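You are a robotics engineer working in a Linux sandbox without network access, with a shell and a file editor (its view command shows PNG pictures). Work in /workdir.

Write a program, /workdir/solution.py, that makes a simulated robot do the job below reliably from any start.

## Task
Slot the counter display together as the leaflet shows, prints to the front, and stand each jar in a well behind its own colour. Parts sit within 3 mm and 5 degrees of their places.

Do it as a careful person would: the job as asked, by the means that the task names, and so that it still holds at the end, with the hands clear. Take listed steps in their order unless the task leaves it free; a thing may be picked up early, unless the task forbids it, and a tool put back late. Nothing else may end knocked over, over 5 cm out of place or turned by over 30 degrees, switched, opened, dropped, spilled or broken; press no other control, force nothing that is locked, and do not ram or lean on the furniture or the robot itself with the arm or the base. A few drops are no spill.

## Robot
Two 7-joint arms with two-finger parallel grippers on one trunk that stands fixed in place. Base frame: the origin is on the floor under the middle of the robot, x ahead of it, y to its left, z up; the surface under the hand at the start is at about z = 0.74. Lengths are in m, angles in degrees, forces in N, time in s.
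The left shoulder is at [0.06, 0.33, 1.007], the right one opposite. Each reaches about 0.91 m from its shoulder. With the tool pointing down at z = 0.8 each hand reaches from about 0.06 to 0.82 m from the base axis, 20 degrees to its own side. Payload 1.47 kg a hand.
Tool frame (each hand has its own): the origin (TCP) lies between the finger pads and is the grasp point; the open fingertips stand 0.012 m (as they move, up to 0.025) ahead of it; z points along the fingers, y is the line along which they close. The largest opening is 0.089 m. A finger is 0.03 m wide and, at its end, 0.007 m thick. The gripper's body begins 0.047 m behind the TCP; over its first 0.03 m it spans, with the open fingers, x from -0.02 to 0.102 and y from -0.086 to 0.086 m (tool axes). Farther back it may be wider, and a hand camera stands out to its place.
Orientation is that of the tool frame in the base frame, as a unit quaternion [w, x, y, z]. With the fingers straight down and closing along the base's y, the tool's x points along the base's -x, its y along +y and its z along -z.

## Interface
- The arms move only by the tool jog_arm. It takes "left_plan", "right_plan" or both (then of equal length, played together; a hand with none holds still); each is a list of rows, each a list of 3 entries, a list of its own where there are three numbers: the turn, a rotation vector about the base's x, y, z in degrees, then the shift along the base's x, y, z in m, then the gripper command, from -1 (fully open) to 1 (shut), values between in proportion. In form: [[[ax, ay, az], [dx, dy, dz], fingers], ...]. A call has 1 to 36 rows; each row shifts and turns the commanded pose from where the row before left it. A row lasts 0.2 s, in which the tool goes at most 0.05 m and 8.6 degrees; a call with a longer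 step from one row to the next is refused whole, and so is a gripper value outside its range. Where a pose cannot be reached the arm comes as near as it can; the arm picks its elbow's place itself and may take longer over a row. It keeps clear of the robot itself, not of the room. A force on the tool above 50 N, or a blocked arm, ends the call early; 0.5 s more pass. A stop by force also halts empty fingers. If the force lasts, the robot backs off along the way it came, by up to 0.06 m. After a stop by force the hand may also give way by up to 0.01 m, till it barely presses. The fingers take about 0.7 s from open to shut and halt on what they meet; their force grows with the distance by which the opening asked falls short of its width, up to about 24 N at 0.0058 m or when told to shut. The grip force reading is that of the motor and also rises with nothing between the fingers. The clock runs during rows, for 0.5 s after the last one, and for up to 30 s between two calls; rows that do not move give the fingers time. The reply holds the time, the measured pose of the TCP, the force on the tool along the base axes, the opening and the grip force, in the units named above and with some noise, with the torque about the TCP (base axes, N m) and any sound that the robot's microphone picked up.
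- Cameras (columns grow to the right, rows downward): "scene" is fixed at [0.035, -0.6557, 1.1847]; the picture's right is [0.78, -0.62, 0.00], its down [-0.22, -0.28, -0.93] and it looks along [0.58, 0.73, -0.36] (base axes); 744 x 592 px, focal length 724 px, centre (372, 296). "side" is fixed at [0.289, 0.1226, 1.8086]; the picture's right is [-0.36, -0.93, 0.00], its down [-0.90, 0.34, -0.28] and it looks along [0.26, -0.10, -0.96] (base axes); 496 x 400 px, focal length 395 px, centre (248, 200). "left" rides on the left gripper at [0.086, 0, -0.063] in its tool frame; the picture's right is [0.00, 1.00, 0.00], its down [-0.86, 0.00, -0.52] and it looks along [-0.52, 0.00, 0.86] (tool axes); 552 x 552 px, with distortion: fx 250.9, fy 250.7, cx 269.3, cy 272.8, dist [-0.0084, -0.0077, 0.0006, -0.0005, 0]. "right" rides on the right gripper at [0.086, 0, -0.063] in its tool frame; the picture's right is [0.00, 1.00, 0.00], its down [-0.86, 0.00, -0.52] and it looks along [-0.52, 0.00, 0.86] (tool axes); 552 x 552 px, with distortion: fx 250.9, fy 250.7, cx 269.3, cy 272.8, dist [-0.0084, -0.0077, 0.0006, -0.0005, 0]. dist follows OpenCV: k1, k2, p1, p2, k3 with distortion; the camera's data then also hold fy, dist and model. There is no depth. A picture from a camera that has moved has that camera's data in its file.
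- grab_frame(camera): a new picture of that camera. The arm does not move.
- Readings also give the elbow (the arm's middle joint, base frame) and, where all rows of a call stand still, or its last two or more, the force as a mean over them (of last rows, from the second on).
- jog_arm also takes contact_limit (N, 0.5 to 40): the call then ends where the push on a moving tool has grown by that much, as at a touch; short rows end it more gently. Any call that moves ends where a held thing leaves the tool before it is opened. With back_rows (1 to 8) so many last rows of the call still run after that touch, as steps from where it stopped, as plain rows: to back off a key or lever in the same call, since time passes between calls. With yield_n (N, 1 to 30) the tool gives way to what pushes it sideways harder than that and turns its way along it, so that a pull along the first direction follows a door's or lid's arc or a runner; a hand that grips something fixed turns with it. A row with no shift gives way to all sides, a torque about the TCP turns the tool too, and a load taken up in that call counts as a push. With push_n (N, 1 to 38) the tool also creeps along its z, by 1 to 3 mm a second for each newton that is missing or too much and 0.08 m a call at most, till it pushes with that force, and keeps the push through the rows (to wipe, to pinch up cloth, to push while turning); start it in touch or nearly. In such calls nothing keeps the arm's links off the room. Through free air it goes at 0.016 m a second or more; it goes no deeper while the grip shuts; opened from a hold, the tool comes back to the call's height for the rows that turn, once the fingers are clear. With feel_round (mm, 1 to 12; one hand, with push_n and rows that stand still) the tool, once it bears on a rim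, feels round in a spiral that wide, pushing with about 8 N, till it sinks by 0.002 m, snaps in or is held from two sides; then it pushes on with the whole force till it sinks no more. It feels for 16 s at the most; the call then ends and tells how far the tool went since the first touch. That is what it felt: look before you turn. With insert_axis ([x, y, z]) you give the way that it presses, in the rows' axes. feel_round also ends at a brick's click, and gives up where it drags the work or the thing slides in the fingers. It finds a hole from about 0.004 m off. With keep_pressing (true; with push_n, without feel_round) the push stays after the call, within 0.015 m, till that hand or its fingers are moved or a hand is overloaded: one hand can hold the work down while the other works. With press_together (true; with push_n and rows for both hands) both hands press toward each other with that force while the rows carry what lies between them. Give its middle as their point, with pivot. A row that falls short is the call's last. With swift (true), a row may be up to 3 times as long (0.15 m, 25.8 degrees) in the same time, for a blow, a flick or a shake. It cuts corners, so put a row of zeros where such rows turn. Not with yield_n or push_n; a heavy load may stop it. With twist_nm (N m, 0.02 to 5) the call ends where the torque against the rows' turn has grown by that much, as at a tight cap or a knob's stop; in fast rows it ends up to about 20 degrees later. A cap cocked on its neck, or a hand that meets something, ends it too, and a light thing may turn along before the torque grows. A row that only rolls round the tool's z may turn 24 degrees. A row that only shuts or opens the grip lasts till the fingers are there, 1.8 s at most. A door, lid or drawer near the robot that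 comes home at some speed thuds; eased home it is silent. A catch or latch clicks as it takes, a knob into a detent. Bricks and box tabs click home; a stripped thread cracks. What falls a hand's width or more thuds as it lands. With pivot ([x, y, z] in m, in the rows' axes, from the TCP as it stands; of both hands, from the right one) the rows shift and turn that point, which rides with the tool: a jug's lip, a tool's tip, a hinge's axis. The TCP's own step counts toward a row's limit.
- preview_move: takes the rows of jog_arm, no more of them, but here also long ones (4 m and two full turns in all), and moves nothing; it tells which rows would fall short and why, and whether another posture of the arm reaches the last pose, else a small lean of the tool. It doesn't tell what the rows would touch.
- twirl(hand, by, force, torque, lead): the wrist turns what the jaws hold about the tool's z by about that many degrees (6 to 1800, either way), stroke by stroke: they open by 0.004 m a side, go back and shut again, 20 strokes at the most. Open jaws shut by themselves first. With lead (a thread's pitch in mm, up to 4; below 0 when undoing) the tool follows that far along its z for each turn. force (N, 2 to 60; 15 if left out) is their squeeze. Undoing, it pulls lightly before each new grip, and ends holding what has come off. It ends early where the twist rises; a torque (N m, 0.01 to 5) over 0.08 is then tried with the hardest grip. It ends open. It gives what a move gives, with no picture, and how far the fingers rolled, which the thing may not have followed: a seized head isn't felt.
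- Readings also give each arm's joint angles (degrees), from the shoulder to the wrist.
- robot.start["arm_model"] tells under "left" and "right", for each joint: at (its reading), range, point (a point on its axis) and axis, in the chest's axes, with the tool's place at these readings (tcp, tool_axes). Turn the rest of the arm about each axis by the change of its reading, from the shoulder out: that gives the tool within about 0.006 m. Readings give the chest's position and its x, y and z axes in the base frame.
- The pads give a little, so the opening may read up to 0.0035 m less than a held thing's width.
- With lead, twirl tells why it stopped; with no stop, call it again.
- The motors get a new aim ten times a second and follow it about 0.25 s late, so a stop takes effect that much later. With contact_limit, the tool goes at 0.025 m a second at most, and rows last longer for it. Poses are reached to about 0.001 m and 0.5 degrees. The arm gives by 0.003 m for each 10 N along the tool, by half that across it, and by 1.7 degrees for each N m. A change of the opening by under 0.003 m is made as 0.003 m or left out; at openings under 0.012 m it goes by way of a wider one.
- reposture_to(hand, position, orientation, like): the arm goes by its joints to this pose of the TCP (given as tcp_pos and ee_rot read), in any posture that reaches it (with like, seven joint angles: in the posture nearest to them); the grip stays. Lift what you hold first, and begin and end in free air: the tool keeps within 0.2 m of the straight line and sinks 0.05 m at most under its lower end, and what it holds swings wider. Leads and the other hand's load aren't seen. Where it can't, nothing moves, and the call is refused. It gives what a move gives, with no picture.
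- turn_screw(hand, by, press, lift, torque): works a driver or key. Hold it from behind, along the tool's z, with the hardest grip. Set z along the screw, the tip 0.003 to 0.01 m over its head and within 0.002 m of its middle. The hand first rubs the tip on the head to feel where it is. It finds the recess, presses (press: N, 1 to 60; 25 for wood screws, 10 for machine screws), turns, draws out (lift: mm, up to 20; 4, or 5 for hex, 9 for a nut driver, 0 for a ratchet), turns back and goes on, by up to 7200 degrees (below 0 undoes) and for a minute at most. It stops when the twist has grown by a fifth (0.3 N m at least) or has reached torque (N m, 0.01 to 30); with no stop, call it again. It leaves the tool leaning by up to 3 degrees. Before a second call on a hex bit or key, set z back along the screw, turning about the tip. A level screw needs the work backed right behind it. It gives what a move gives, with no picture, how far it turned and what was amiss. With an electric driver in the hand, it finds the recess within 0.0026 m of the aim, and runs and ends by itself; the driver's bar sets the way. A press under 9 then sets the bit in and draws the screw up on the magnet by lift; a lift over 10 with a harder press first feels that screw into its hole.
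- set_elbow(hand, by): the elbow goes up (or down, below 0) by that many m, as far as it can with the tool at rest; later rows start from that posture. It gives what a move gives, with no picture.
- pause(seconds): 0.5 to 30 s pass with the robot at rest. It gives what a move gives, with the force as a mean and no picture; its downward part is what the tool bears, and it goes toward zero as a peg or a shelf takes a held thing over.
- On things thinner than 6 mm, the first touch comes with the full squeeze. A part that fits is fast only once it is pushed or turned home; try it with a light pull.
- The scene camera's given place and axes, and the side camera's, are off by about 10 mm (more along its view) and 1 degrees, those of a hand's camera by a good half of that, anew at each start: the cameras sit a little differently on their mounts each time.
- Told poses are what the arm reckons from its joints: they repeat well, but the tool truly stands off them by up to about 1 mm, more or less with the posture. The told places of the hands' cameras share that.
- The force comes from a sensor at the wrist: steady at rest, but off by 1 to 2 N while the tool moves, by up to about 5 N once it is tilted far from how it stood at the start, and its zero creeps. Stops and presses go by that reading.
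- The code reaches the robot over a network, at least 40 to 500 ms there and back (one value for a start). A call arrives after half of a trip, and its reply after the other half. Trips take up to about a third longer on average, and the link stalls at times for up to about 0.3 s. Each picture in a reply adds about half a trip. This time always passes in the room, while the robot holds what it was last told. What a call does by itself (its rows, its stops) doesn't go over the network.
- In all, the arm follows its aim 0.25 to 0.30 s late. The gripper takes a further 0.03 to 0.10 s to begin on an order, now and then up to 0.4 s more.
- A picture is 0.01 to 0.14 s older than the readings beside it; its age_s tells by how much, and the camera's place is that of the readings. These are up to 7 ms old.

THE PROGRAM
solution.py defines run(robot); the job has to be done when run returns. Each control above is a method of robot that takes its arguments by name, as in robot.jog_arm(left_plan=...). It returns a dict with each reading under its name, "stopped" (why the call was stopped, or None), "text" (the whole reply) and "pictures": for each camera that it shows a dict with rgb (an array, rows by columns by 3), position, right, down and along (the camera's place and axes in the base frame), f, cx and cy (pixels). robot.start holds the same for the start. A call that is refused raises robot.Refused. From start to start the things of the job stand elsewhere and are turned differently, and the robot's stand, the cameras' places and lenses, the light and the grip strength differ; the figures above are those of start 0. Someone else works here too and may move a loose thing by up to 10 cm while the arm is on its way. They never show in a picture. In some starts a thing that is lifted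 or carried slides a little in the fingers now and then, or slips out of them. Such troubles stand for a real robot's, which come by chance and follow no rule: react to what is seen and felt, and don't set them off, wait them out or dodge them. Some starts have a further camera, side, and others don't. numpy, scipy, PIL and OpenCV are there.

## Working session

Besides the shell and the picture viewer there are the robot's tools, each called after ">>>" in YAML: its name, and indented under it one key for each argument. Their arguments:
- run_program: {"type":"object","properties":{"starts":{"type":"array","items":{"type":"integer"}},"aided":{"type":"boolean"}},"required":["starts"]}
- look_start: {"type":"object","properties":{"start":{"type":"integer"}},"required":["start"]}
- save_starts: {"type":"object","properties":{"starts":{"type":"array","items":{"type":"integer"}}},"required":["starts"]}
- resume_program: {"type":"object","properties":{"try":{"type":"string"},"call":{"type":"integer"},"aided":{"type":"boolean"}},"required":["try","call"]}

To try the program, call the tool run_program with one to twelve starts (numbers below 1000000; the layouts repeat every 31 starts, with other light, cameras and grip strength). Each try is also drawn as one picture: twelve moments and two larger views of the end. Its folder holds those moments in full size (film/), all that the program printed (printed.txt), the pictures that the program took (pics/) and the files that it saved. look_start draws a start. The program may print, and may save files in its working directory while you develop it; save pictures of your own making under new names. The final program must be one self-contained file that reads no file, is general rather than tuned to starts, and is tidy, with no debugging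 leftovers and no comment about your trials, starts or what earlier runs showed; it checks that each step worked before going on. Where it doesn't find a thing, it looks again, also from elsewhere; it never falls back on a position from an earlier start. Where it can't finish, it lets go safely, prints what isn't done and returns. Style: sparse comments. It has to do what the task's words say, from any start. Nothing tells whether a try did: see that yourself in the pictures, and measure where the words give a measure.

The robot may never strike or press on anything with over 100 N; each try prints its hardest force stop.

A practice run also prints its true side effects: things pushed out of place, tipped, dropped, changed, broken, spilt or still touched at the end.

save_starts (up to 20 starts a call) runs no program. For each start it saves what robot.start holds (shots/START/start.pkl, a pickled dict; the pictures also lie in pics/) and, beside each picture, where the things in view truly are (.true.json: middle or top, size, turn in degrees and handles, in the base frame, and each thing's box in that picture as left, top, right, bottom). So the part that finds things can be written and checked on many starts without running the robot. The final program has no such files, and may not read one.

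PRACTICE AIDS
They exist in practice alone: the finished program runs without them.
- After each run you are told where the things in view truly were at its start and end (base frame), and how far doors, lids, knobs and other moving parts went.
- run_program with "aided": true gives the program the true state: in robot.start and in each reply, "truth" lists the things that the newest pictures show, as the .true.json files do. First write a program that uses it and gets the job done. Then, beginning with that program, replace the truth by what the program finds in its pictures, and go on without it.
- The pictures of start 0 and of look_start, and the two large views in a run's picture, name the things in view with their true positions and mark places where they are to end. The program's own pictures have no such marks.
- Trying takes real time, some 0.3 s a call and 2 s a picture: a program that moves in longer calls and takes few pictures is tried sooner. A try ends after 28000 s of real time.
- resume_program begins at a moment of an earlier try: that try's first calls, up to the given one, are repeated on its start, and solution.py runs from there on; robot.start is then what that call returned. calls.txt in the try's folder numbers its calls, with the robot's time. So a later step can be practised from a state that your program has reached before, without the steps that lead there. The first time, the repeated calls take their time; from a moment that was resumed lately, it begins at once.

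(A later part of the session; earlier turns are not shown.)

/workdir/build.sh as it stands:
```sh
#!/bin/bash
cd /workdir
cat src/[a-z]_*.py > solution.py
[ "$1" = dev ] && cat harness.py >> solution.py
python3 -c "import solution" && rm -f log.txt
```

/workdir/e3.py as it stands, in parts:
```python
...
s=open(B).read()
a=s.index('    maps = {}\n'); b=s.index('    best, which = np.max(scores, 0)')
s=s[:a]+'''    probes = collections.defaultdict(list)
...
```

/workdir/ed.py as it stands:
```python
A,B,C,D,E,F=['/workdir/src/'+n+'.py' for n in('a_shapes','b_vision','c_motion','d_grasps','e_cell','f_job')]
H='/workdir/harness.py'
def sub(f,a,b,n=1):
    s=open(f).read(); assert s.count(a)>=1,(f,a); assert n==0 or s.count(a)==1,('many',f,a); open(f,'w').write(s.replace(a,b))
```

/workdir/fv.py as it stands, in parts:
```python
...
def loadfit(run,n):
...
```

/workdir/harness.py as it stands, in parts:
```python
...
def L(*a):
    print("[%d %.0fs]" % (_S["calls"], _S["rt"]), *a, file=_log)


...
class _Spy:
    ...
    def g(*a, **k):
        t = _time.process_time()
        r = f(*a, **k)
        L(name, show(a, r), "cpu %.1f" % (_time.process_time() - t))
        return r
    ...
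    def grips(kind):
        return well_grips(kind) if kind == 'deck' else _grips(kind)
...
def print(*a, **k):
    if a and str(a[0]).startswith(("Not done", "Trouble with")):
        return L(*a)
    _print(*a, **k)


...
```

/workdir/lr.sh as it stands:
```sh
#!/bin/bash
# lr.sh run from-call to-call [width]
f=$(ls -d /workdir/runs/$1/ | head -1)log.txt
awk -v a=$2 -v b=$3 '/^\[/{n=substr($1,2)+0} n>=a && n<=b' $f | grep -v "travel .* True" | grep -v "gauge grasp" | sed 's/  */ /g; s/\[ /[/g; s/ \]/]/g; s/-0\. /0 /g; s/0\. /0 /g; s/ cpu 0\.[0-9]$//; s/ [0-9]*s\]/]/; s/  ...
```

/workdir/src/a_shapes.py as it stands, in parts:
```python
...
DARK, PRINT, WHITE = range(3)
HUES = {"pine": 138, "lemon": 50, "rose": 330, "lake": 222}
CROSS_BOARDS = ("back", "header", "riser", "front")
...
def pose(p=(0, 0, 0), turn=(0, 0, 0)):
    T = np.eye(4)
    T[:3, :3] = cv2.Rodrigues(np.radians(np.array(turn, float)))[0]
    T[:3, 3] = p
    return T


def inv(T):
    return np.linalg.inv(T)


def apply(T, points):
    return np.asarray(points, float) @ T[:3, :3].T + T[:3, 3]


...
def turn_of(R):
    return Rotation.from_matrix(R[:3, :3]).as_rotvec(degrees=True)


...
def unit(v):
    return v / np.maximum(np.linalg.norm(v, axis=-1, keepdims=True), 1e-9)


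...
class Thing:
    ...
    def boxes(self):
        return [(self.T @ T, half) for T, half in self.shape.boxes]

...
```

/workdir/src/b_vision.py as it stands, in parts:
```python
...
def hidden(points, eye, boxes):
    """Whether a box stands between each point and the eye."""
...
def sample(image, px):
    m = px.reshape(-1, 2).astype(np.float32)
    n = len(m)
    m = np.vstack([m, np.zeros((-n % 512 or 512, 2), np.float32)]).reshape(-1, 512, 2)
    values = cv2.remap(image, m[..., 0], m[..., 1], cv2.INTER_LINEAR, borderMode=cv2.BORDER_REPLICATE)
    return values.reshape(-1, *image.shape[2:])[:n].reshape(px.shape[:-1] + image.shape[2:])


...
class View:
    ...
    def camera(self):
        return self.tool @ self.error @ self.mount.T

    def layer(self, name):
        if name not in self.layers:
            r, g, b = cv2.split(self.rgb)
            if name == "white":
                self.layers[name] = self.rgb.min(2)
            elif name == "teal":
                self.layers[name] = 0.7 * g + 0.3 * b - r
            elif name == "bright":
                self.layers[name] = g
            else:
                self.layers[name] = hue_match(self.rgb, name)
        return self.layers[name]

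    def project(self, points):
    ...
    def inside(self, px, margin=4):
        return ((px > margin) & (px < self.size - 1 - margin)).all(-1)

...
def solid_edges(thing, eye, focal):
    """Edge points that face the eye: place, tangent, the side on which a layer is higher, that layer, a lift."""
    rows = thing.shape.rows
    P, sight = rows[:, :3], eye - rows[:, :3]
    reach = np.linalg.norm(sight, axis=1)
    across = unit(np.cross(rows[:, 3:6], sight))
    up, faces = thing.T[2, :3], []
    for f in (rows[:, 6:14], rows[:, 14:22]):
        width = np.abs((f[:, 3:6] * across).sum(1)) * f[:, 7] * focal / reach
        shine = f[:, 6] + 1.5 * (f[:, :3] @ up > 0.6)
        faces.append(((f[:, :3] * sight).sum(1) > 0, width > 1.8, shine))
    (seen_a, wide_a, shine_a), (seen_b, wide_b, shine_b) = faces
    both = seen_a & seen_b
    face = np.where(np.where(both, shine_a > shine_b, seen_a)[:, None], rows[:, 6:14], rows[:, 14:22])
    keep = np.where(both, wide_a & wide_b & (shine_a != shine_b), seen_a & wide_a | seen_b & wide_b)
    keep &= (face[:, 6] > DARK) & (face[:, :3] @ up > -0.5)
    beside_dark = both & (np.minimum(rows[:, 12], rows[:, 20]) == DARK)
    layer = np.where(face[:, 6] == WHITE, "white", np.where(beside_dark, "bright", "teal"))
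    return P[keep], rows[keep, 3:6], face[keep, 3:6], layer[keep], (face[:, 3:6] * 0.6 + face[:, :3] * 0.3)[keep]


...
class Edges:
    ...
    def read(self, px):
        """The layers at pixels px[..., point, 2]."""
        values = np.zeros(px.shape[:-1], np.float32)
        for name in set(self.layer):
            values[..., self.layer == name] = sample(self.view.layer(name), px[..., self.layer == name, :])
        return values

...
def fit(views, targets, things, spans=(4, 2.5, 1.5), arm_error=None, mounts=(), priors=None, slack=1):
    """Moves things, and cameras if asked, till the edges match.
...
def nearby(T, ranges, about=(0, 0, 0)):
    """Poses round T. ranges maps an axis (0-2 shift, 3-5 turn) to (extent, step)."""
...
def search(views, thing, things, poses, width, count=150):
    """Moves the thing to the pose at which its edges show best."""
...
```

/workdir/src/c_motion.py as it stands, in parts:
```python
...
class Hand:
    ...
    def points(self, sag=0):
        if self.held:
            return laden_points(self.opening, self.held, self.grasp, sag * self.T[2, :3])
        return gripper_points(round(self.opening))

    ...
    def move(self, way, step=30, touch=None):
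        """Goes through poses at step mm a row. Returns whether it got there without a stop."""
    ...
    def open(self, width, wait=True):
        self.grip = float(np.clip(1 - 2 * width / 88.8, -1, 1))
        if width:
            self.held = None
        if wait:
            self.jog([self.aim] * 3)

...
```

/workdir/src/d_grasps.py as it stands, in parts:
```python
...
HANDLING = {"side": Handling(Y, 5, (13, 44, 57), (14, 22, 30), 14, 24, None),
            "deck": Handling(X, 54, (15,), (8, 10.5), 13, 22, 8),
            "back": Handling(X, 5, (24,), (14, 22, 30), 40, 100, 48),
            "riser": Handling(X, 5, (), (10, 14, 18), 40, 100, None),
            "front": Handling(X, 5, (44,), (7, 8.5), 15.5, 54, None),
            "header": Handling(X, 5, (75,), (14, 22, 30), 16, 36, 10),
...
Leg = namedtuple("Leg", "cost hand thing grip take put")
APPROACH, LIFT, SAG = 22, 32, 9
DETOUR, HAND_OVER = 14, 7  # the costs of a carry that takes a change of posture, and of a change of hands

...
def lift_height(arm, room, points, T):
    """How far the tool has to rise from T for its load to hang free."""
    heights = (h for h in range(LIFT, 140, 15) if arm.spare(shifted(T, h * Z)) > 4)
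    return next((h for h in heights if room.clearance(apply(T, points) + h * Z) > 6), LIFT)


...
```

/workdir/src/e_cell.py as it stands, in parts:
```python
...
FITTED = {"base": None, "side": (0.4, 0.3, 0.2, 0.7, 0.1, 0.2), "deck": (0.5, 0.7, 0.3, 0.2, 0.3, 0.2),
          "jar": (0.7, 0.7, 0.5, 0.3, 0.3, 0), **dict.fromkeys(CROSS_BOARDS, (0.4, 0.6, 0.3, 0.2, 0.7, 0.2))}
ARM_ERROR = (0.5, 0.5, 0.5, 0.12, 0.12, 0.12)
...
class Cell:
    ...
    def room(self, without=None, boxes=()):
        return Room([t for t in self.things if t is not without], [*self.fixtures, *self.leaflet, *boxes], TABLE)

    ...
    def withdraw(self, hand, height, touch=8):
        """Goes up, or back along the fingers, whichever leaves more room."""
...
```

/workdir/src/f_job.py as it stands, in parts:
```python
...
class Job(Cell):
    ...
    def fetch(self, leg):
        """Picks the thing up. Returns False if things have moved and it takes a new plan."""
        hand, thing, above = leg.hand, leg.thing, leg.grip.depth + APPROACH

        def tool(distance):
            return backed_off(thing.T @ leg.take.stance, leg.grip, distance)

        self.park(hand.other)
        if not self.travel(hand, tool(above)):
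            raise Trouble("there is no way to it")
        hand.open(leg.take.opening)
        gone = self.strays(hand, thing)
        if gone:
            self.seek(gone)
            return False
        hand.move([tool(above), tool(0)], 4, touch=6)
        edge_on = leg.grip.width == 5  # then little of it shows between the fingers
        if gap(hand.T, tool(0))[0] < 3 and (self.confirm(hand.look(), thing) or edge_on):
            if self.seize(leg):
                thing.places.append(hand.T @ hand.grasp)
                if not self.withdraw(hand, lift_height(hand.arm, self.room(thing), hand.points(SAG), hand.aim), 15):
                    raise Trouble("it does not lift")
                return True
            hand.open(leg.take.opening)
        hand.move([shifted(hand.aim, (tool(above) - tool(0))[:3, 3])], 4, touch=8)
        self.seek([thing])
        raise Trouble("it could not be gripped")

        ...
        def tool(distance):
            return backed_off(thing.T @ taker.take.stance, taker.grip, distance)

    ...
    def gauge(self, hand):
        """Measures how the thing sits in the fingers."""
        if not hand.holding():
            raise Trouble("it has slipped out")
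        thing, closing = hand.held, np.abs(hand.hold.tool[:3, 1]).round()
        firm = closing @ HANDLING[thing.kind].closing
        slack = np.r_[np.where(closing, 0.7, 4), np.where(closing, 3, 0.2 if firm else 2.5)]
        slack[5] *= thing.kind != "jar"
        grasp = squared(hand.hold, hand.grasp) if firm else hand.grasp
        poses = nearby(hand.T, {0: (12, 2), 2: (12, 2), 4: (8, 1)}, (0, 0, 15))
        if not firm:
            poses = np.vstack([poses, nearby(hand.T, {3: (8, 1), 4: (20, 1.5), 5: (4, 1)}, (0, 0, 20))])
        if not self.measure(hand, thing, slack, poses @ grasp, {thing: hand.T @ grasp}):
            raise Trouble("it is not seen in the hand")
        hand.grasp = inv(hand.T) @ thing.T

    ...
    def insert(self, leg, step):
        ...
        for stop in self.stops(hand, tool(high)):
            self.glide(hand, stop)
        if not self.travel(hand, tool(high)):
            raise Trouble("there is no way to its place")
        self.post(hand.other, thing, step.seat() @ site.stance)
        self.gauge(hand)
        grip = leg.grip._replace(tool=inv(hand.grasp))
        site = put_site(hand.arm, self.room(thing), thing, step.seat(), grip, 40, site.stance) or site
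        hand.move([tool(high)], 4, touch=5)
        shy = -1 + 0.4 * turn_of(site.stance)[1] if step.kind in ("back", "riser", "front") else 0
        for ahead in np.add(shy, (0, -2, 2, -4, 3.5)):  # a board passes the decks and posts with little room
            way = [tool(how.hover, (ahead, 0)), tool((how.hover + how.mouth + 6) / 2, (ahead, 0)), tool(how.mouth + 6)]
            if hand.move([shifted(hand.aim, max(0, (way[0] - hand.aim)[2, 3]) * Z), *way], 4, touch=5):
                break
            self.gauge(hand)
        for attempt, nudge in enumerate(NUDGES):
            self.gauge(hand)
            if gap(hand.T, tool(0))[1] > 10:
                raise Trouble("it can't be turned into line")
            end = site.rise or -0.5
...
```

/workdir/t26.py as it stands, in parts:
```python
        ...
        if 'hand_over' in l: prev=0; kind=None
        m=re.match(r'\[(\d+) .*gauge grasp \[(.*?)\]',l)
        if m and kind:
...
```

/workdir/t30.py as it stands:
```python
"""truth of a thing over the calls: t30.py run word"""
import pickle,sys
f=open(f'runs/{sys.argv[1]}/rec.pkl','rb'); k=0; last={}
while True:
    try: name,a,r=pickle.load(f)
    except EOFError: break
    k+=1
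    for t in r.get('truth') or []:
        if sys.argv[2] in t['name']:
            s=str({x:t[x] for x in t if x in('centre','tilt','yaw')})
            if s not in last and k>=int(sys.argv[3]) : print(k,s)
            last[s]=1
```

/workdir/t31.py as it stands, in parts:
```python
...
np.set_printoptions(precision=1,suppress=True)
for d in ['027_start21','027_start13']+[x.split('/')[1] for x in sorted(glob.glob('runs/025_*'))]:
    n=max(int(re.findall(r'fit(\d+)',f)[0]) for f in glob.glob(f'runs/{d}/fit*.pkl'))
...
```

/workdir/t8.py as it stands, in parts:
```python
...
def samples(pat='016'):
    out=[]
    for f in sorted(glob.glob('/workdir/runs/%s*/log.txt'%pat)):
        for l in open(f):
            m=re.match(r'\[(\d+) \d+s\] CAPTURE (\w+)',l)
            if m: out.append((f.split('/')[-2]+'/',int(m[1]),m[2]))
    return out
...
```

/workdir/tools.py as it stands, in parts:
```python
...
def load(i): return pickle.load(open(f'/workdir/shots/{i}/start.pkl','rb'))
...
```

View /workdir/v/f.png

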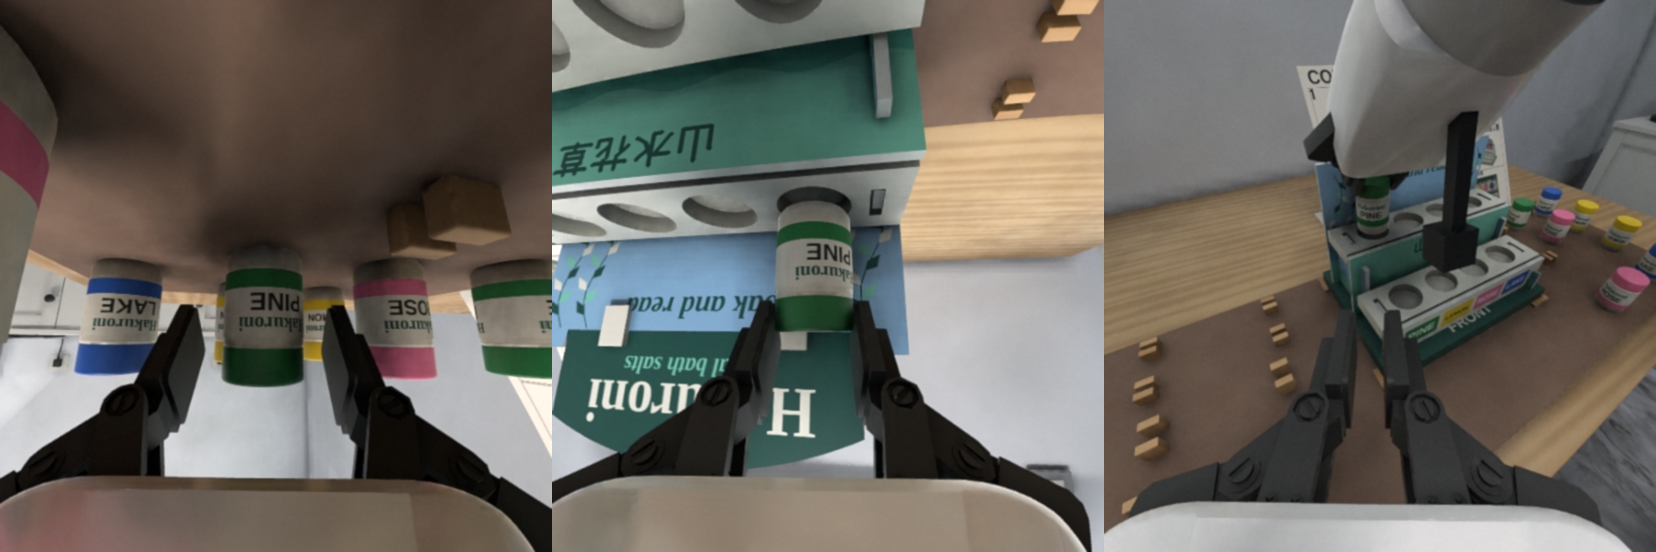

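```bash
cd /workdir; sed -n 20,40p fv.py; python3 t30.py 030_start130 pine 326 | head -8; grep -E "^\[(79|[0-9]+) .*(calibrate|survey )" runs/030_start130/log.txt | cut -c1-200; python3 fv.py 030_start130 110 330 332 342
```

```text
    run=sys.argv[1]; half=int(sys.argv[2]); ims=[]
    for n in sys.argv[3:]:
        views,things,targets=loadfit(run,n)
        focus=[t for t in targets if not t.placed and t.kind!='base'] or targets
        s=max(1,round(260/half))
        ims+=[draw(v,targets,things,s,around(v,focus,half)) for v in views[:4]]
    save('f',grid(ims,2))
333 {'centre': [0.59, -0.22, 0.778], 'yaw': -96.0, 'tilt': 0}
334 {'centre': [0.589, -0.22, 0.79], 'yaw': -104.0, 'tilt': 1}
336 {'centre': [0.704, -0.099, 0.894], 'yaw': -37.0, 'tilt': 1}
338 {'centre': [0.704, 0.144, 0.893], 'yaw': -37.0, 'tilt': 1}
339 {'centre': [0.704, 0.143, 0.894], 'yaw': -37.0, 'tilt': 1}
346 {'centre': [0.589, -0.219, 0.797], 'yaw': -104.0, 'tilt': 1}
347 {'centre': [0.588, -0.219, 0.778], 'yaw': -104.0, 'tilt': 1}
348 {'centre': [0.588, -0.219, 0.777], 'yaw': -104.0, 'tilt': 0}
[32 58s] calibrate left n6 mount [ 2.3  0.1 -3.2  0.5 -0.4 -0.3] base [669.6  66.4 769.5   0.1   0.1   0.1] cpu 3.2
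[71 131s] calibrate right n6 mount [ 3.6  3.9 -2.9  0.3 -0.6 -0.2] base [670.3  66.1 768.9   0.2   0.1  -0.1] cpu 2.7
[88 163s] survey ['pine', 'lemon', 'rose', 'lake'] [ 2.1  0.1 -2.2  0.5 -0.3 -0.3] [ 4.1  3.9 -2.6  0.3 -0.6 -0.5]
```

View /workdir/v/f.png

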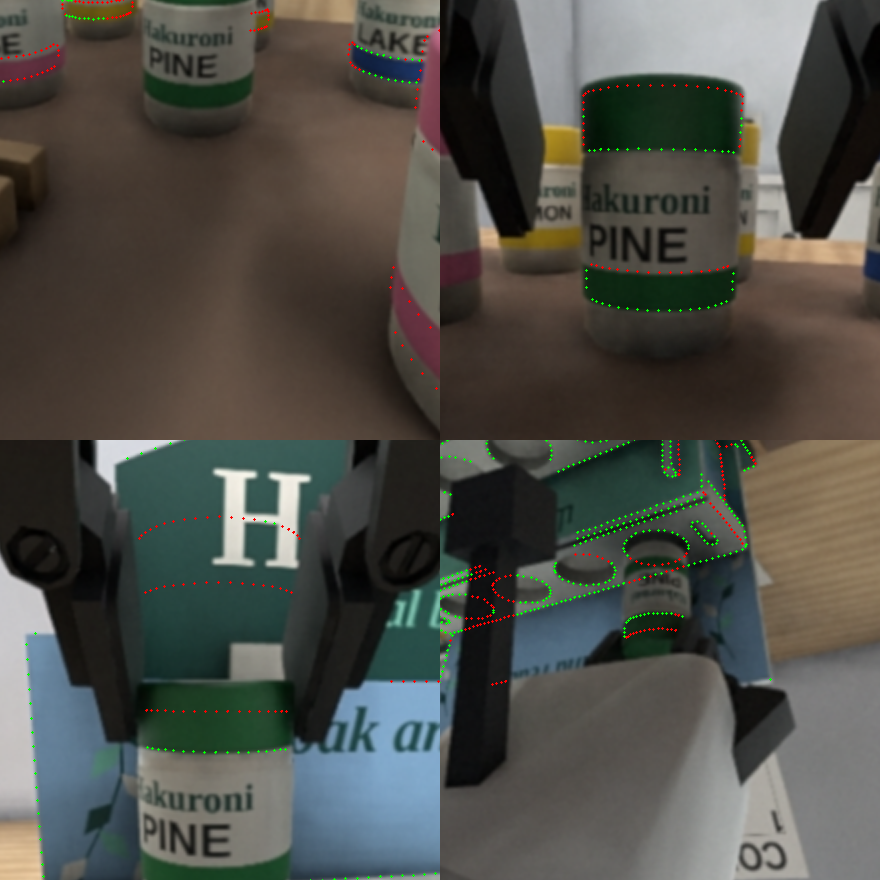

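```bash
cd /workdir; cat > t35.py <<'EOF'
"""slides in the fingers, from the truth: change of the held thing's centre in the tool frame"""
import pickle,glob,re,numpy as np
from scipy.spatial.transform import Rotation as R
out=[]
for d in sorted(glob.glob('runs/02[1-9]_*')+glob.glob('runs/03*')):
    try: f=open(d+'/rec.pkl','rb')
    except: continue
    k=0; held={}; 
    while True:
        try: name,a,r=pickle.load(f)
        except Exception: break
        k+=1
        if name!='jog_arm': continue
        h='left' if 'left_plan' in a else 'right'; g=a[h+'_plan'][-1][2]; w=r[h+'_opening']*1e3
        p=np.array(r[h+'_tcp_pos'])*1e3; M=R.from_quat(np.roll(r[h+'_ee_rot'],-1)).as_matrix()
        T=[(t['name'],np.array(t['centre'])*1e3) for t in r.get('truth') or []]
        if g<0.99 or w<1.5 or 'left the tool' in (r['stopped'] or ''):
            if h in held:
                n,l0,m,kk,z=held.pop(h)
                if m>4: out.append((m,n,d[5:].replace('_start',':'),kk,z))
            continue
        if h not in held:
            if T:
                n,c=min(T,key=lambda t:np.linalg.norm(t[1]-p-20*M[:,2]))
                if np.linalg.norm(c-p)<130: held[h]=[n,(c-p)@M,0,k,0]
        elif a.get('contact_limit',15)==15:
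            n,l0=held[h][:2]; c=[c for m,c in T if m==n]
            if c:
                dd=min((M@((x-p)@M-l0) for x in c),key=np.linalg.norm); m=np.linalg.norm(dd)
                if held[h][2]+1.5<m<45: held[h][2:]=[m,k,dd[2]]
short=lambda n:'jar' if 'salts' in n else n.split()[-2] if n.split()[-1]=='board' else n.split()[-1]
print(len(out),'; '.join('%d(%d) %s %s@%d'%(m,z,short(n),d,k) for m,n,d,k,z in sorted(out,reverse=True)[:45]))
EOF
python3 t35.py
```

```text
39 32(-32) side 026:25@427; 32(-28) jar 030:137@401; 31(-27) side 022:17@137; 30(-30) back 022:2@286; 22(-21) side 025:127@96; 21(-21) side 029:15@93; 21(-20) sign 029:6@389; 20(-20) jar 028:9@528; 20(-20) jar 022:17@440; 20(-20) jar 030:130@334; 19(-19) side 021:101@119; 19(-19) sign 021:113@369; 18(-18) side 024:12@128; 15(-15) side 023:3@122; 15(-15) sign 025:125@343; 13(13) deck 021:113@232; 12(-11) back 025:121@243; 12(-12) jar 028:3@426; 9(-9) side 029:6@96; 8(-7) side 021:114@93; 7(-7) side 025:125@98; 6(-6) deck 023:18@170; 6(-6) side 029:23@125; 6(6) back 023:6@215; 6(-5) side 022:17@458; 5(-1) jar 027:21@398; 5(-5) deck 021:110@219; 5(-4) back 023:6@207; 5(-4) deck 026:2@365; 5(-5) jar 021:111@509; 4(-3) sign 029:15@336; 4(-4) jar 021:110@589; 4(-4) deck 030:140@212; 4(-3) back 021:101@230; 4(-4) jar 029:15@413; 4(-4) jar 029:26@484; 4(-2) jar 027:21@759; 4(-4) side 027:26@96; 4(-3) riser 030:130@249
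```

```bash
cd /workdir; cat > e22.py <<'EOF'
from ed import *
sub(D, "APPROACH, LIFT, SAG = 22, 32, 9\n", "APPROACH, LIFT = 22, 32\nSAG, SLIDE = 9, 24  # room under a load for it to slide down in the fingers: beyond the usual clearance, and in all\n")
sub(F, """                if not self.withdraw(hand, lift_height(hand.arm, self.room(thing), hand.points(SAG), hand.aim), 15):
""", """                if not self.withdraw(hand, lift_height(hand.arm, self.room(thing), hand.points(SLIDE), hand.aim), 15):
""")
sub(F, """        poses = nearby(hand.T, {0: (12, 2), 2: (12, 2), 4: (8, 1)}, (0, 0, 15))
""", """        slid = hand.T @ pose(-7 * hand.T[2, :3] * (1, 0, 1))
        poses = nearby(slid, {0: (20, 2), 2: (20, 2), 4: (8, 1)}, (0, 0, 15))
""")
EOF
python3 e22.py; ./build.sh; cat > t36.py <<'EOF'
from fv import *
import time
np.set_printoptions(precision=1,suppress=True)
views,things,targets=loadfit('030_start130',342)
t=[x for x in targets if x.kind=='jar'][0]; H=views[0].tool
grip=[g for g in grips('jar') if abs(g.tool[0,2]-.707)<.01 and g.tool[1,1]>0 and abs(apply(g.tool,(0,0,24.7))[2]-34.9)<.2][0]
grasp=inv(grip.tool); t.T=H@grasp
for v in views: v.error=np.eye(4)
slid=H@pose(-7*H[2,:3]*(1,0,1)); t0=time.time()
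print(search(views,t,things,nearby(slid,{0:(20,2),2:(20,2),4:(8,1)},(0,0,15))@grasp,2),time.time()-t0)
print(fit(views,{t:(4,.7,4,.2,3,0)},things,(3.5,2,1.5),ARM_ERROR,priors={t:H@grasp}),apply(t.T,t.shape.middle),t.T[:3,2])
EOF
python3 t36.py; ./lr.sh 025_start127 93 112 170 | head -16; ./lr.sh 029_start15 92 112 170 | head -12
```

```text
0.6892017177144039 0.3169896602630615
{<dev.Thing object at 0x7f04e73d6a50>: (np.float64(0.84), 125)} [704.9 143.8 892.1] [-0. -0.  1.]
[93] jog l n15 c6 [678.2 -107.1 839.] F [0.6 -0.5 0.5] w35.6 J7 -122 
[94] fit [94] side 0.46/120 [-0.1 1.3 0.1 1.9 0 0.]
[95] jog l n2 [678.3 -107.2 839.4] F [0.5 -0.6 0.2] w5.3 J7 -122 
[96] jog l n7 c15 [678.1 -107.3 871.4] F [0.4 -0.5 0.2] w4.8 J7 -123 
[98] jog l n20 [677.8 7.8 889.7] F [0.9 -0.4 0.6] w0.0 J7 -128 stopped in row 10 (left hand): the held thing left the tool; the commanded pose is now the measured one
[98] RECOVER Trouble('the left hand was stopped on its way')
[99] jog l n10 c8 [677.2 8. 940.1] F [0.7 -0.9 0.7] w0.0 J7 -131 
[99] put_back
[101] jog l n18 [369.5 408.7 1089.] F [0.6 -0.2 0.1] w12.8 J7 -132 
[102] rep l n0 [370.4 410 1089.8] F [0.5 0 0.5] w12.8 J7 136 
[104] jog l n18 [616.5 -55.4 1003.] F [0.9 -0.9 1.] w12.8 J7 145 
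[107] jog l n2 [563. -55.8 984.3] F [0.9 -0.4 0.5] w12.8 J7 153 
[110] jog l n3 [618. -6.4 991.7] F [0.6 -1. 0.4] w12.8 J7 145 
[92] jog r n2 [595.9 -156.4 845.5] F [-0.1 0.3 -0.4] w4.8 J7 31 
[93] jog r n7 c15 [595.3 -156.4 877.7] F [0 0.3 -0.9] w4.8 J7 29 
[95] jog r n20 [591.8 125.5 899.6] F [-0.3 0.3 -0.7] w4.8 J7 52 
[96] rep l n0 [369.8 410.1 1089.7] F [0.2 0.1 0.1] w12.9 J7 59 
[98] jog l n10 [589.6 276. 955.7] F [0.3 -0.7 0.7] w12.9 J7 60 
[98] post eye [19.5 256. 184.5]
[100] fit [99, 100] side 0.50/238 [-1.1 0.3 -2.7 -0.2 -0.5 -0.1]
[100] fit [99, 100] side 0.53/242 [0.2 -0.3 3. -0.3 -0.7 -0.1]
[101] jog r n2 c5 [593.4 125.6 906.6] F [0 0.3 -0.6] w4.8 J7 51 
[102] jog r n13 c5 [594.1 125.8 878.3] F [0.3 0.1 -0.5] w5.3 J7 52 
[104] fit [103, 104] side 0.44/257 [-0.9 -0.5 -2.1 -0.2 0.6 -0.2]
[104] fit [103, 104] side 0.66/193 [-0.7 -0.7 -1.1 -0.4 1.6 -0.]
```

```bash
cd /workdir; cat > t37.py <<'EOF'
from fv import *
np.set_printoptions(precision=1,suppress=True)
for run,n,kind,word in (('029_start15',100,'side','side'),('021_start101',125,'side','side'),('021_start113',375,'header','header')):
    fs=sorted(int(f.split('fit')[1][:-4]) for f in glob.glob('runs/%s/fit*.pkl'%run))
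    n=next(k for k in fs if k>=n-2 and len(loadfit(run,k)[0])==2)
    views,things,targets=loadfit(run,n)
    t=[x for x in targets if x.kind==kind and not x.placed][0]; H=views[0].tool; T0=t.T; grasp=inv(H)@T0
    for v in views: v.error=np.eye(4)
    c=lambda:apply(t.T,(t.shape.points.min(0)+t.shape.points.max(0))/2)
    print(run,n,'was',c(),'true',[np.array(x['centre'])*1e3 for x in views[1].truth if word in x['name']])
    slid=H@pose(-7*H[2,:3]*(1,0,1))
    s=search(views,t,things,nearby(slid,{0:(20,2),2:(20,2),4:(8,1)},(0,0,15))@grasp,2)
    closing=HANDLING[kind].closing
    print('  ',round(s,2),fit(views,{t:np.r_[np.where(closing,.7,4),np.where(closing,3,.2)]},things,(3.5,2,1.5),ARM_ERROR,priors={t:T0})[t],c())
EOF
python3 t37.py; ./lr.sh 029_start15 104 135 150 | grep -E "fit|STEP|c[0-9]" | head -20
```

```text
029_start15 100 was [568.5 126.  862.8] true [array([568., 126., 849.]), array([ 573., -205.,  816.])]
   0.69 (np.float64(0.6297709923664122), 262) [568.7 125.9 849.5]
021_start101 125 was [665.9 175.6 853.7] true [array([669., 176., 849.]), array([ 673., -155.,  816.])]
   0.6 (np.float64(0.707641196013289), 301) [669.3 175.7 849.8]
021_start113 376 was [688.6 115.  992.1] true [array([689., 115., 992.])]
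   0.76 (np.float64(0.765), 200) [689.1 115.2 991.4]
[104] fit [103, 104] side 0.44/257 [-0.9 -0.5 -2.1 -0.2 0.6 -0.2]
[104] fit [103, 104] side 0.66/193 [-0.7 -0.7 -1.1 -0.4 1.6 -0.]
[105] jog r n27 c5 [594.1 125.7 873.] F [1. 0.2 2.] w5.3 J7 52 
[107] fit [106, 107] side 0.56/190 [-0.2 0.2 -0.4 0.1 0.4 0.1]
[107] fit [106, 107] side 0.62/237 [0.2 -0.5 0.1 -0.4 0.6 -0.2]
[107] misfit 0.5 1.3 1.7 [-0.2 0.7 0.7 0 0.7 -0.4]
[110] fit [109, 110] side 0.69/274 [0.2 0 0.1 0 -0.3 0.]
[110] fit [109, 110] side 0.69/274 [0.2 -0.5 0.1 -0.4 -0.3 -0.2]
[111] jog r n18 c5 [593.1 125.3 872.7] F [0.3 0 2.5] w4.8 J7 52 
[113] fit [112, 113] side 0.61/237 [-0.3 0.1 0.2 0 0 -0.]
[113] fit [112, 113] side 0.60/237 [-0.3 -0.5 0.2 -0.4 0 -0.2]
[113] misfit 1.1 0.4 1.1 [-1.1 0.3 0.7 0.1 0.3 0.1]
[115] jog r n10 c8 [593.1 125.2 919.4] F [0.1 0.4 -0.5] w12.9 J7 51 
[115] misfit 1.1 0.4 1.1 [-1.1 0.3 0.7 0.1 0.3 0.1]
[117] fit [116, 117] side 0.69/245 [0.3 -0.4 0 0 -0.3 -0.]
[117] fit [116, 117] side 0.69/245 [-0.3 -0.2 0.4 0 -0.2 -0.]
[117] misfit 0.9 0.1 0.8 [-0.9 -0.1 0.7 0 -0.1 0.]
[117] STEP 1 right side board real 342
[117] misfit 2.5 110.0 -5.2 [2.5 -109.8 -5.5 -0.1 -0.2 -0.1]
 right c1.7 w5 tip [15. 0 59.] z [0 0 -1.] y [0 -1. -0.] take w36 [0 0 0.] put h0.0 [0 0 0.]
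```

```bash
cd /workdir; cat > t38.py <<'EOF'
"""near misses in natural runs: t38.py prefix..."""
import glob,re,sys,collections
for pre in sys.argv[1:]:
  for f in sorted(glob.glob('runs/%s*/log.txt'%pre)):
    step='survey'; ev=collections.OrderedDict(); last=None
    for l in open(f):
        m=re.match(r'\[(\d+) ',l)
        if not m: continue
        n=m.group(1)
        if 'STEP' in l: w=l.split('STEP')[1].split(); step=w[0]+w[1][:2]
        add=lambda s:ev.setdefault(step,[]).append(s+'@'+n)
        if 'stopped in' in l and 'left the tool' not in l:
            c=re.search(r'n(\d+) c(\d+)',l)
            if not(c and c.group(2)=='5' and int(c.group(1))>14): add('c'+(c.group(2) if c else '!'))
        if 'heard' in l and 'click' not in l: add(l.split('heard: ')[-1].strip()[:4])
        if 'REFUSED' in l: add('ref')
        if '   fit ' in l and ', ' in l.split(']')[1]:
            s=float(re.findall(r'([\d.]+)/\d+',l)[-1]); last=(n,max(s,last[1]) if last and last[0]==n else s)
        if 'gauge grasp' in l and last and last[1]<0.55: add('w%.2f'%last[1])
    print(f[5:-8].replace('_start',':'),'; '.join(k+' '+' '.join(v) for k,v in ev.items()))
EOF
python3 t38.py 025 029 030
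```

```text
025:120 
025:121 7he w0.54@334
025:122 
025:123 
025:124 7he w0.50@330
025:125 9le thud@407
025:126 7he w0.47@324
025:127 7he w0.46@387
029:12 
029:15 0le w0.53@100; 4ba c5@228; 12pi w0.48@504 w0.51@508
029:22 
029:23 
029:26 2lo c5@159; 7he w0.54@317
029:4 7he w0.51@309 w0.51@312; 15he w0.51@598
029:6 7he w0.53@400; 15la thud@635
029:7 
030:130 
030:134 
030:135 12pi w0.47@469
030:137 
030:138 
030:140 
030:148 2lo c5@172 c5@175
030:149 7he w0.42@328
```

```bash
cd /workdir; grep -E "^\[(3[12][0-9]|33[0-6]) " runs/030_start149/log.txt | grep -E "fit|misfit" | sed -E 's/.*(fit \[[0-9, ]*\]).*(header [0-9./]+).*/\1 \2/; s/  */ /g' | cut -c1-80 | tr '\n' ';'; python3 fv.py 030_start149 240 328
```

```text
fit [311] header 0.67/73;fit [320, 321] header 0.59/147;fit [320, 321] header 0.60/159;fit [324, 325] header 0.60/148;fit [324, 325] header 0.61/156;fit [327, 328] header 0.37/187;fit [327, 328] header 0.42/191;[328 614s] misfit 1.1 0.4 0.1 [-0.5 -0.4 -0.1 -0.1 -0.5 0. ] at [638.1 64.9 905.;[330 620s] misfit 1.1 0.4 0.1 [-0.5 -0.4 -0.1 -0.1 -0.5 0. ] at [638.1 64.9 905.;fit [331, 332] header 0.61/226;fit [331, 332] header 0.60/227;[332 620s] misfit 2.1 0.4 -0.0 [ 1.9 0.4 -0.4 0.2 -1.4 0.1] at [640.5 65.6 905.7;[332 620s] misfit 25.2 362.9 -99.5 [ 23. -362.9 -99.8 0. 0.3 -0.2] at [ 630.5 -2;[332 620s] misfit 115.2 362.8 -99.0 [-117. -362.3 -98.7 -0. 0.3 -0.2] at [ 490.4;
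```

View /workdir/v/f.png

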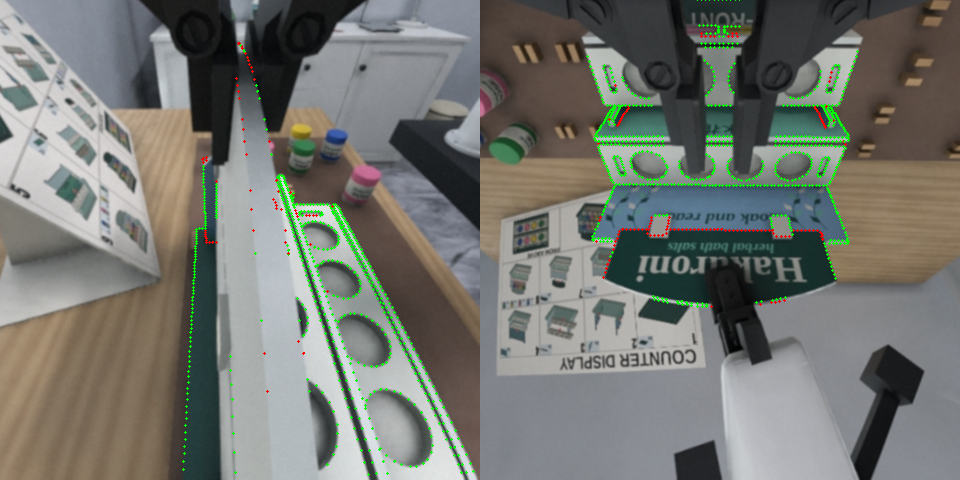

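```bash
cd /workdir; cat > t39.py <<'EOF'
"""refit header in saved two-view fits"""
from fv import *
import re
np.set_printoptions(precision=2,suppress=True)
res=[]
for d in sorted(glob.glob('runs/030_*')+glob.glob('runs/029_*')+glob.glob('runs/025_*')):
    run=d[5:]; L=open(d+'/log.txt').read()
    seg=L[L.index('STEP 7 header'):L.index('STEP 8')]
    for n in sorted(set(int(x) for x in re.findall(r'fit \[\d+, (\d+)\].*header',seg)))[-3:]:
        views,things,targets=loadfit(run,n)
        t=[x for x in targets if x.kind=='header'][0]
        for v in views: v.error=np.eye(4)
        tg={x:FITTED[x.kind] for x in targets}; tg[t]=(1.5,1.5,3,1.5,1.5,.7)
        s=fit(views,tg,things,(3.5,2,1.5),ARM_ERROR)[t][0]
        c=apply(t.T,(0,0,45.5)); tr=[np.array(x['centre'])*1e3 for x in views[1].truth if 'header' in x['name']]
        res.append((s,*(c-tr[0] if tr else np.zeros(3))))
res=np.array(res); print(len(res),'share min/10%/median',np.percentile(res[:,0],(0,10,50)),'err mean',res[:,1:].mean(0),'sd',res[:,1:].std(0),'max',np.abs(res[:,1:]).max(0))
EOF
python3 t39.py; cat > e23.py <<'EOF'
from ed import *
sub(B, '''                self.layers[name] = 0.7 * g + 0.3 * b - r
''', '''                self.layers[name] = 0.7 * g + 0.3 * b - r
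            elif name == "green":
                self.layers[name] = self.layer("teal") - 1.5 * np.maximum(b - g, 0)
''')
sub(B, '''    layer = np.where(face[:, 6] == WHITE, "white", np.where(beside_dark, "bright", "teal"))
''', '''    ink = "green" if thing.kind == "header" else "teal"  # it has to stand out from the blue back board
    layer = np.where(face[:, 6] == WHITE, "white", np.where(beside_dark, "bright", ink))
''')
EOF
python3 e23.py; python3 t39.py
```

```text
72 share min/10%/median [0.42 0.56 0.66] err mean [ 0.8  -0.03 -0.09] sd [0.55 0.49 0.73] max [2.19 1.16 2.81]
72 share min/10%/median [0.58 0.68 0.77] err mean [ 0.58 -0.03 -0.15] sd [0.5  0.48 0.68] max [2.07 1.12 2.45]
```

```bash
cd /workdir; cat > t40.py <<'EOF'
"""pine hue and refits"""
from fv import *
import re,dev
np.set_printoptions(precision=2,suppress=True)
cases=[];hs=[]
for d in sorted(glob.glob('runs/030_*')+glob.glob('runs/029_*')+glob.glob('runs/025_*')):
    run=d[5:]; L=open(d+'/log.txt').read()
    seg=L[L.index('STEP 12 pine'):L.index('STEP 13')]
    for n in sorted(set(int(x) for x in re.findall(r'fit \[\d+, (\d+)\].*pine',seg)))[-3:]:
        views,things,targets=loadfit(run,n); t=[x for x in targets if x.kind=='jar'][0]; cases.append((views,things,targets,t,t.T))
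        for v in views:
            eye=v.camera[:3,3]; u=unit((eye-t.T[:3,3])*(1,1,0)); P=t.T[:3,3]+18.2*u+np.array([[0,0,z] for z in (15,16,49,51)])
            riser=[x for x in things if x.kind=='riser'][0]; Q=apply(riser.T,[(-3,y,z) for y in (-90,60,90) for z in (60,70)])
            for k,pts in enumerate((P,Q)):
                px=v.project(pts); ok=v.inside(px)&~hidden(pts,eye,v.hands+[b for x in things if x is not t or k for b in x.boxes()])
                if ok.sum()>1: hs.append((k,np.median(cv2.cvtColor(sample(v.rgb,px[ok])[None],cv2.COLOR_RGB2HSV)[0,:,0])))
hs=np.array(hs)
for k in (0,1): print('pine' if k==0 else 'riser',np.percentile(hs[hs[:,0]==k,1],(2,10,50,90,98)))
for hue in (138,133,129):
    dev.HUES['pine']=hue; res=[]
    for views,things,targets,t,T in cases:
        t.T=T
        for v in views: v.error=np.eye(4); v.layers.pop('pine',None)
        tg={x:None for x in targets}; tg[t]=(2,2,3,1.5,1.5,0)
        res.append(fit(views,tg,things,(3.5,2,1.5),ARM_ERROR)[t][0])
    print(hue,np.percentile(res,(0,10,50)))
EOF
python3 t40.py
```

```text
pine [130.35 132.83 136.45 138.97 140.94]
riser [156.04 160.91 163.94 168.79 200.63]
138 [0.51 0.64 0.72]
133 [0.59 0.66 0.75]
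129 [0.59 0.67 0.76]
```

```bash
cd /workdir; sed -i 's/"pine": 138/"pine": 131/' src/a_shapes.py; ./lr.sh 030_start148 166 192 150 | cut -c1-135 | head -24; ./lr.sh 029_start15 224 236 150 | cut -c1-135 | head -12
```

```text
[166] rep l n0 [369.9 410.1 1090.4] F [0.1 -0.7 0.1] w12.9 J7 148 
[168] jog l n21 [428.5 22.9 830.] F [-1.5 -2.3 -1.4] w12.9 J7 156 
[168] post eye [-197.5 -53.9 127.8]
[170] fit [169, 170] deck 0.89/522 [-0.1 -0.2 0.7 0 -0.5 0.1]
[171] jog r n1 c5 [582.5 65.8 871.3] F [0 0.2 -0.2] w54.0 J7 136 
[172] jog r n12 c5 [583.1 67. 854.9] F [0.1 0.2 1.] w54.0 J7 136 stopped in row 9 (right hand): the force on the tool changed by as muc
[174] fit [173, 174] side 0.60/161 [0 0.1 0 -0.6 0 0.]; deck 0.12/524 [0.1 -0.7 -1.7 -0.3 0.4 -0.]
[174] fit [173, 174] side 0.72/140 [-0.1 0.1 0 -0.5 0 0.]; deck 0.96/511 [0.1 -0.4 0.1 0.3 -0.5 0.1]
[175] jog r n9 c5 [582.3 70.1 857.5] F [0 -0.2 1.7] w54.0 J7 137 stopped in row 5 (right hand): the force on the tool changed by as muc
[177] fit [176, 177] side 0.78/139 [0 -0.1 0 0.7 0 -0.]; deck 0.96/508 [0.1 0.3 0.1 3.6 0.2 -0.1]
[178] jog r n9 c5 [582.7 69.7 842.2] F [-0.4 0.1 -0.5] w54.0 J7 138 
[180] fit [179, 180] deck 0.95/505 [-0.4 0.1 0.1 -0.1 0 0.2]
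[181] jog r n18 c5 [582.1 69. 825.6] F [0.5 0.1 1.7] w54.0 J7 139 
[183] fit [182, 183] deck 0.97/506 [0 -0.1 -0.7 -0.2 -0.1 -0.]
[183] misfit 0.4 0.3 0.1 [-0.2 0.2 0.1 0 -0.1 0.1]
[184] jog r n2 [581.9 68.9 824.2] F [-0.2 -0.1 0.5] w59.7 J7 139 
[185] jog r n6 c8 [581.8 69.3 850.5] F [-0.1 0.1 0.5] w59.7 J7 138 
[185] misfit 0.4 0.3 0.1 [-0.2 0.2 0.1 0 -0.1 0.1]
[187] fit [186, 187] side 0.68/143 [0 0.1 0.1 -0.6 0 0.]; deck 0.97/578 [-0.1 0.4 0.1 0 -0.3 0.]
[187] misfit 0.6 0.4 0.4 [-0.4 0.3 0.1 0 -0.3 0.1]
[187] STEP 3 upper deck real 516
[187] misfit 188.8 284.8 -93.8 [-188.2 284.9 -94.7 0 -0.4 -0.]
[187] plan thing [467. 350.1 749.4 0 -0.2 0.]
 left c4.6 w54 tip [0 0 4.8] z [0 0 -1.] y [1. 0 0.] take w76 [0 0 0.] put h0.0 [0 0 0.] cpu 1.6
[224] jog l n24 c5 [638. 22.3 962.] F [0.2 -0.5 -1.] w4.8 J7 -61 
[226] fit [225, 226] back 0.83/162 [0 -0.2 3. 0 0 -0.1]
[227] jog l n36 c5 [638.4 22.2 916.6] F [-0.1 -0.7 0.4] w4.8 J7 -62 
[228] jog l n3 c5 [638.3 22.3 916.6] F [0.1 -0.7 0.3] w4.8 J7 -62 stopped in row 3 (left hand): the force on the tool changed by as muc
[230] fit [229, 230] back 0.69/263 [0 0.1 -3.3 -0.1 0.1 0.1]
[230] fit [229, 230] back 0.69/263 [0.3 1.2 0.5 -0.1 0 0.]
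[230] misfit 0.2 0.2 -0.2 [0.1 0.2 -0.2 0 0.1 -0.]
[231] jog l n2 [638.4 22.3 916.6] F [0.3 -0.5 -0.1] w12.9 J7 -62 
[232] jog l n11 c8 [637.9 22. 968.] F [0.2 -0.5 -0.2] w12.9 J7 -61 
[232] misfit 0.2 0.2 -0.2 [0.1 0.2 -0.2 0 0.1 -0.]
[234] fit [233, 234] back 0.81/326 [1. 0 0 0.1 -0.6 0.]
[234] misfit 1.2 0.3 0.0 [1.1 0.3 -0.3 0.1 -0.5 0.1]
```

```bash
cd /workdir; cat > e24.py <<'EOF'
from ed import *
sub(F, '''        hand.move([tool(high)], 4, touch=5)
        shy = -1 + 0.4 * turn_of(site.stance)[1] if step.kind in ("back", "riser", "front") else 0
        for ahead in np.add(shy, (0, -2, 2, -4, 3.5)):  # a board passes the decks and posts with little room
''', '''        shy = -1 + 0.4 * turn_of(site.stance)[1] if step.kind in ("deck", "back", "riser", "front") else 0
        hand.move([tool(high, (shy, 0))], 4, touch=5)
        for ahead in np.add(shy, (0, -2, 2, -4, 3.5)):  # these parts pass the posts and decks with little room
''')
EOF
python3 e24.py; ./build.sh dev; awk 'length>120{print FILENAME":"FNR": "length}' src/*.py; grep -n "SAG, SLIDE" src/d_grasps.py
```

```text
21:SAG, SLIDE = 9, 24  # room under a load for it to slide down in the fingers: beyond the usual clearance, and in all
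```

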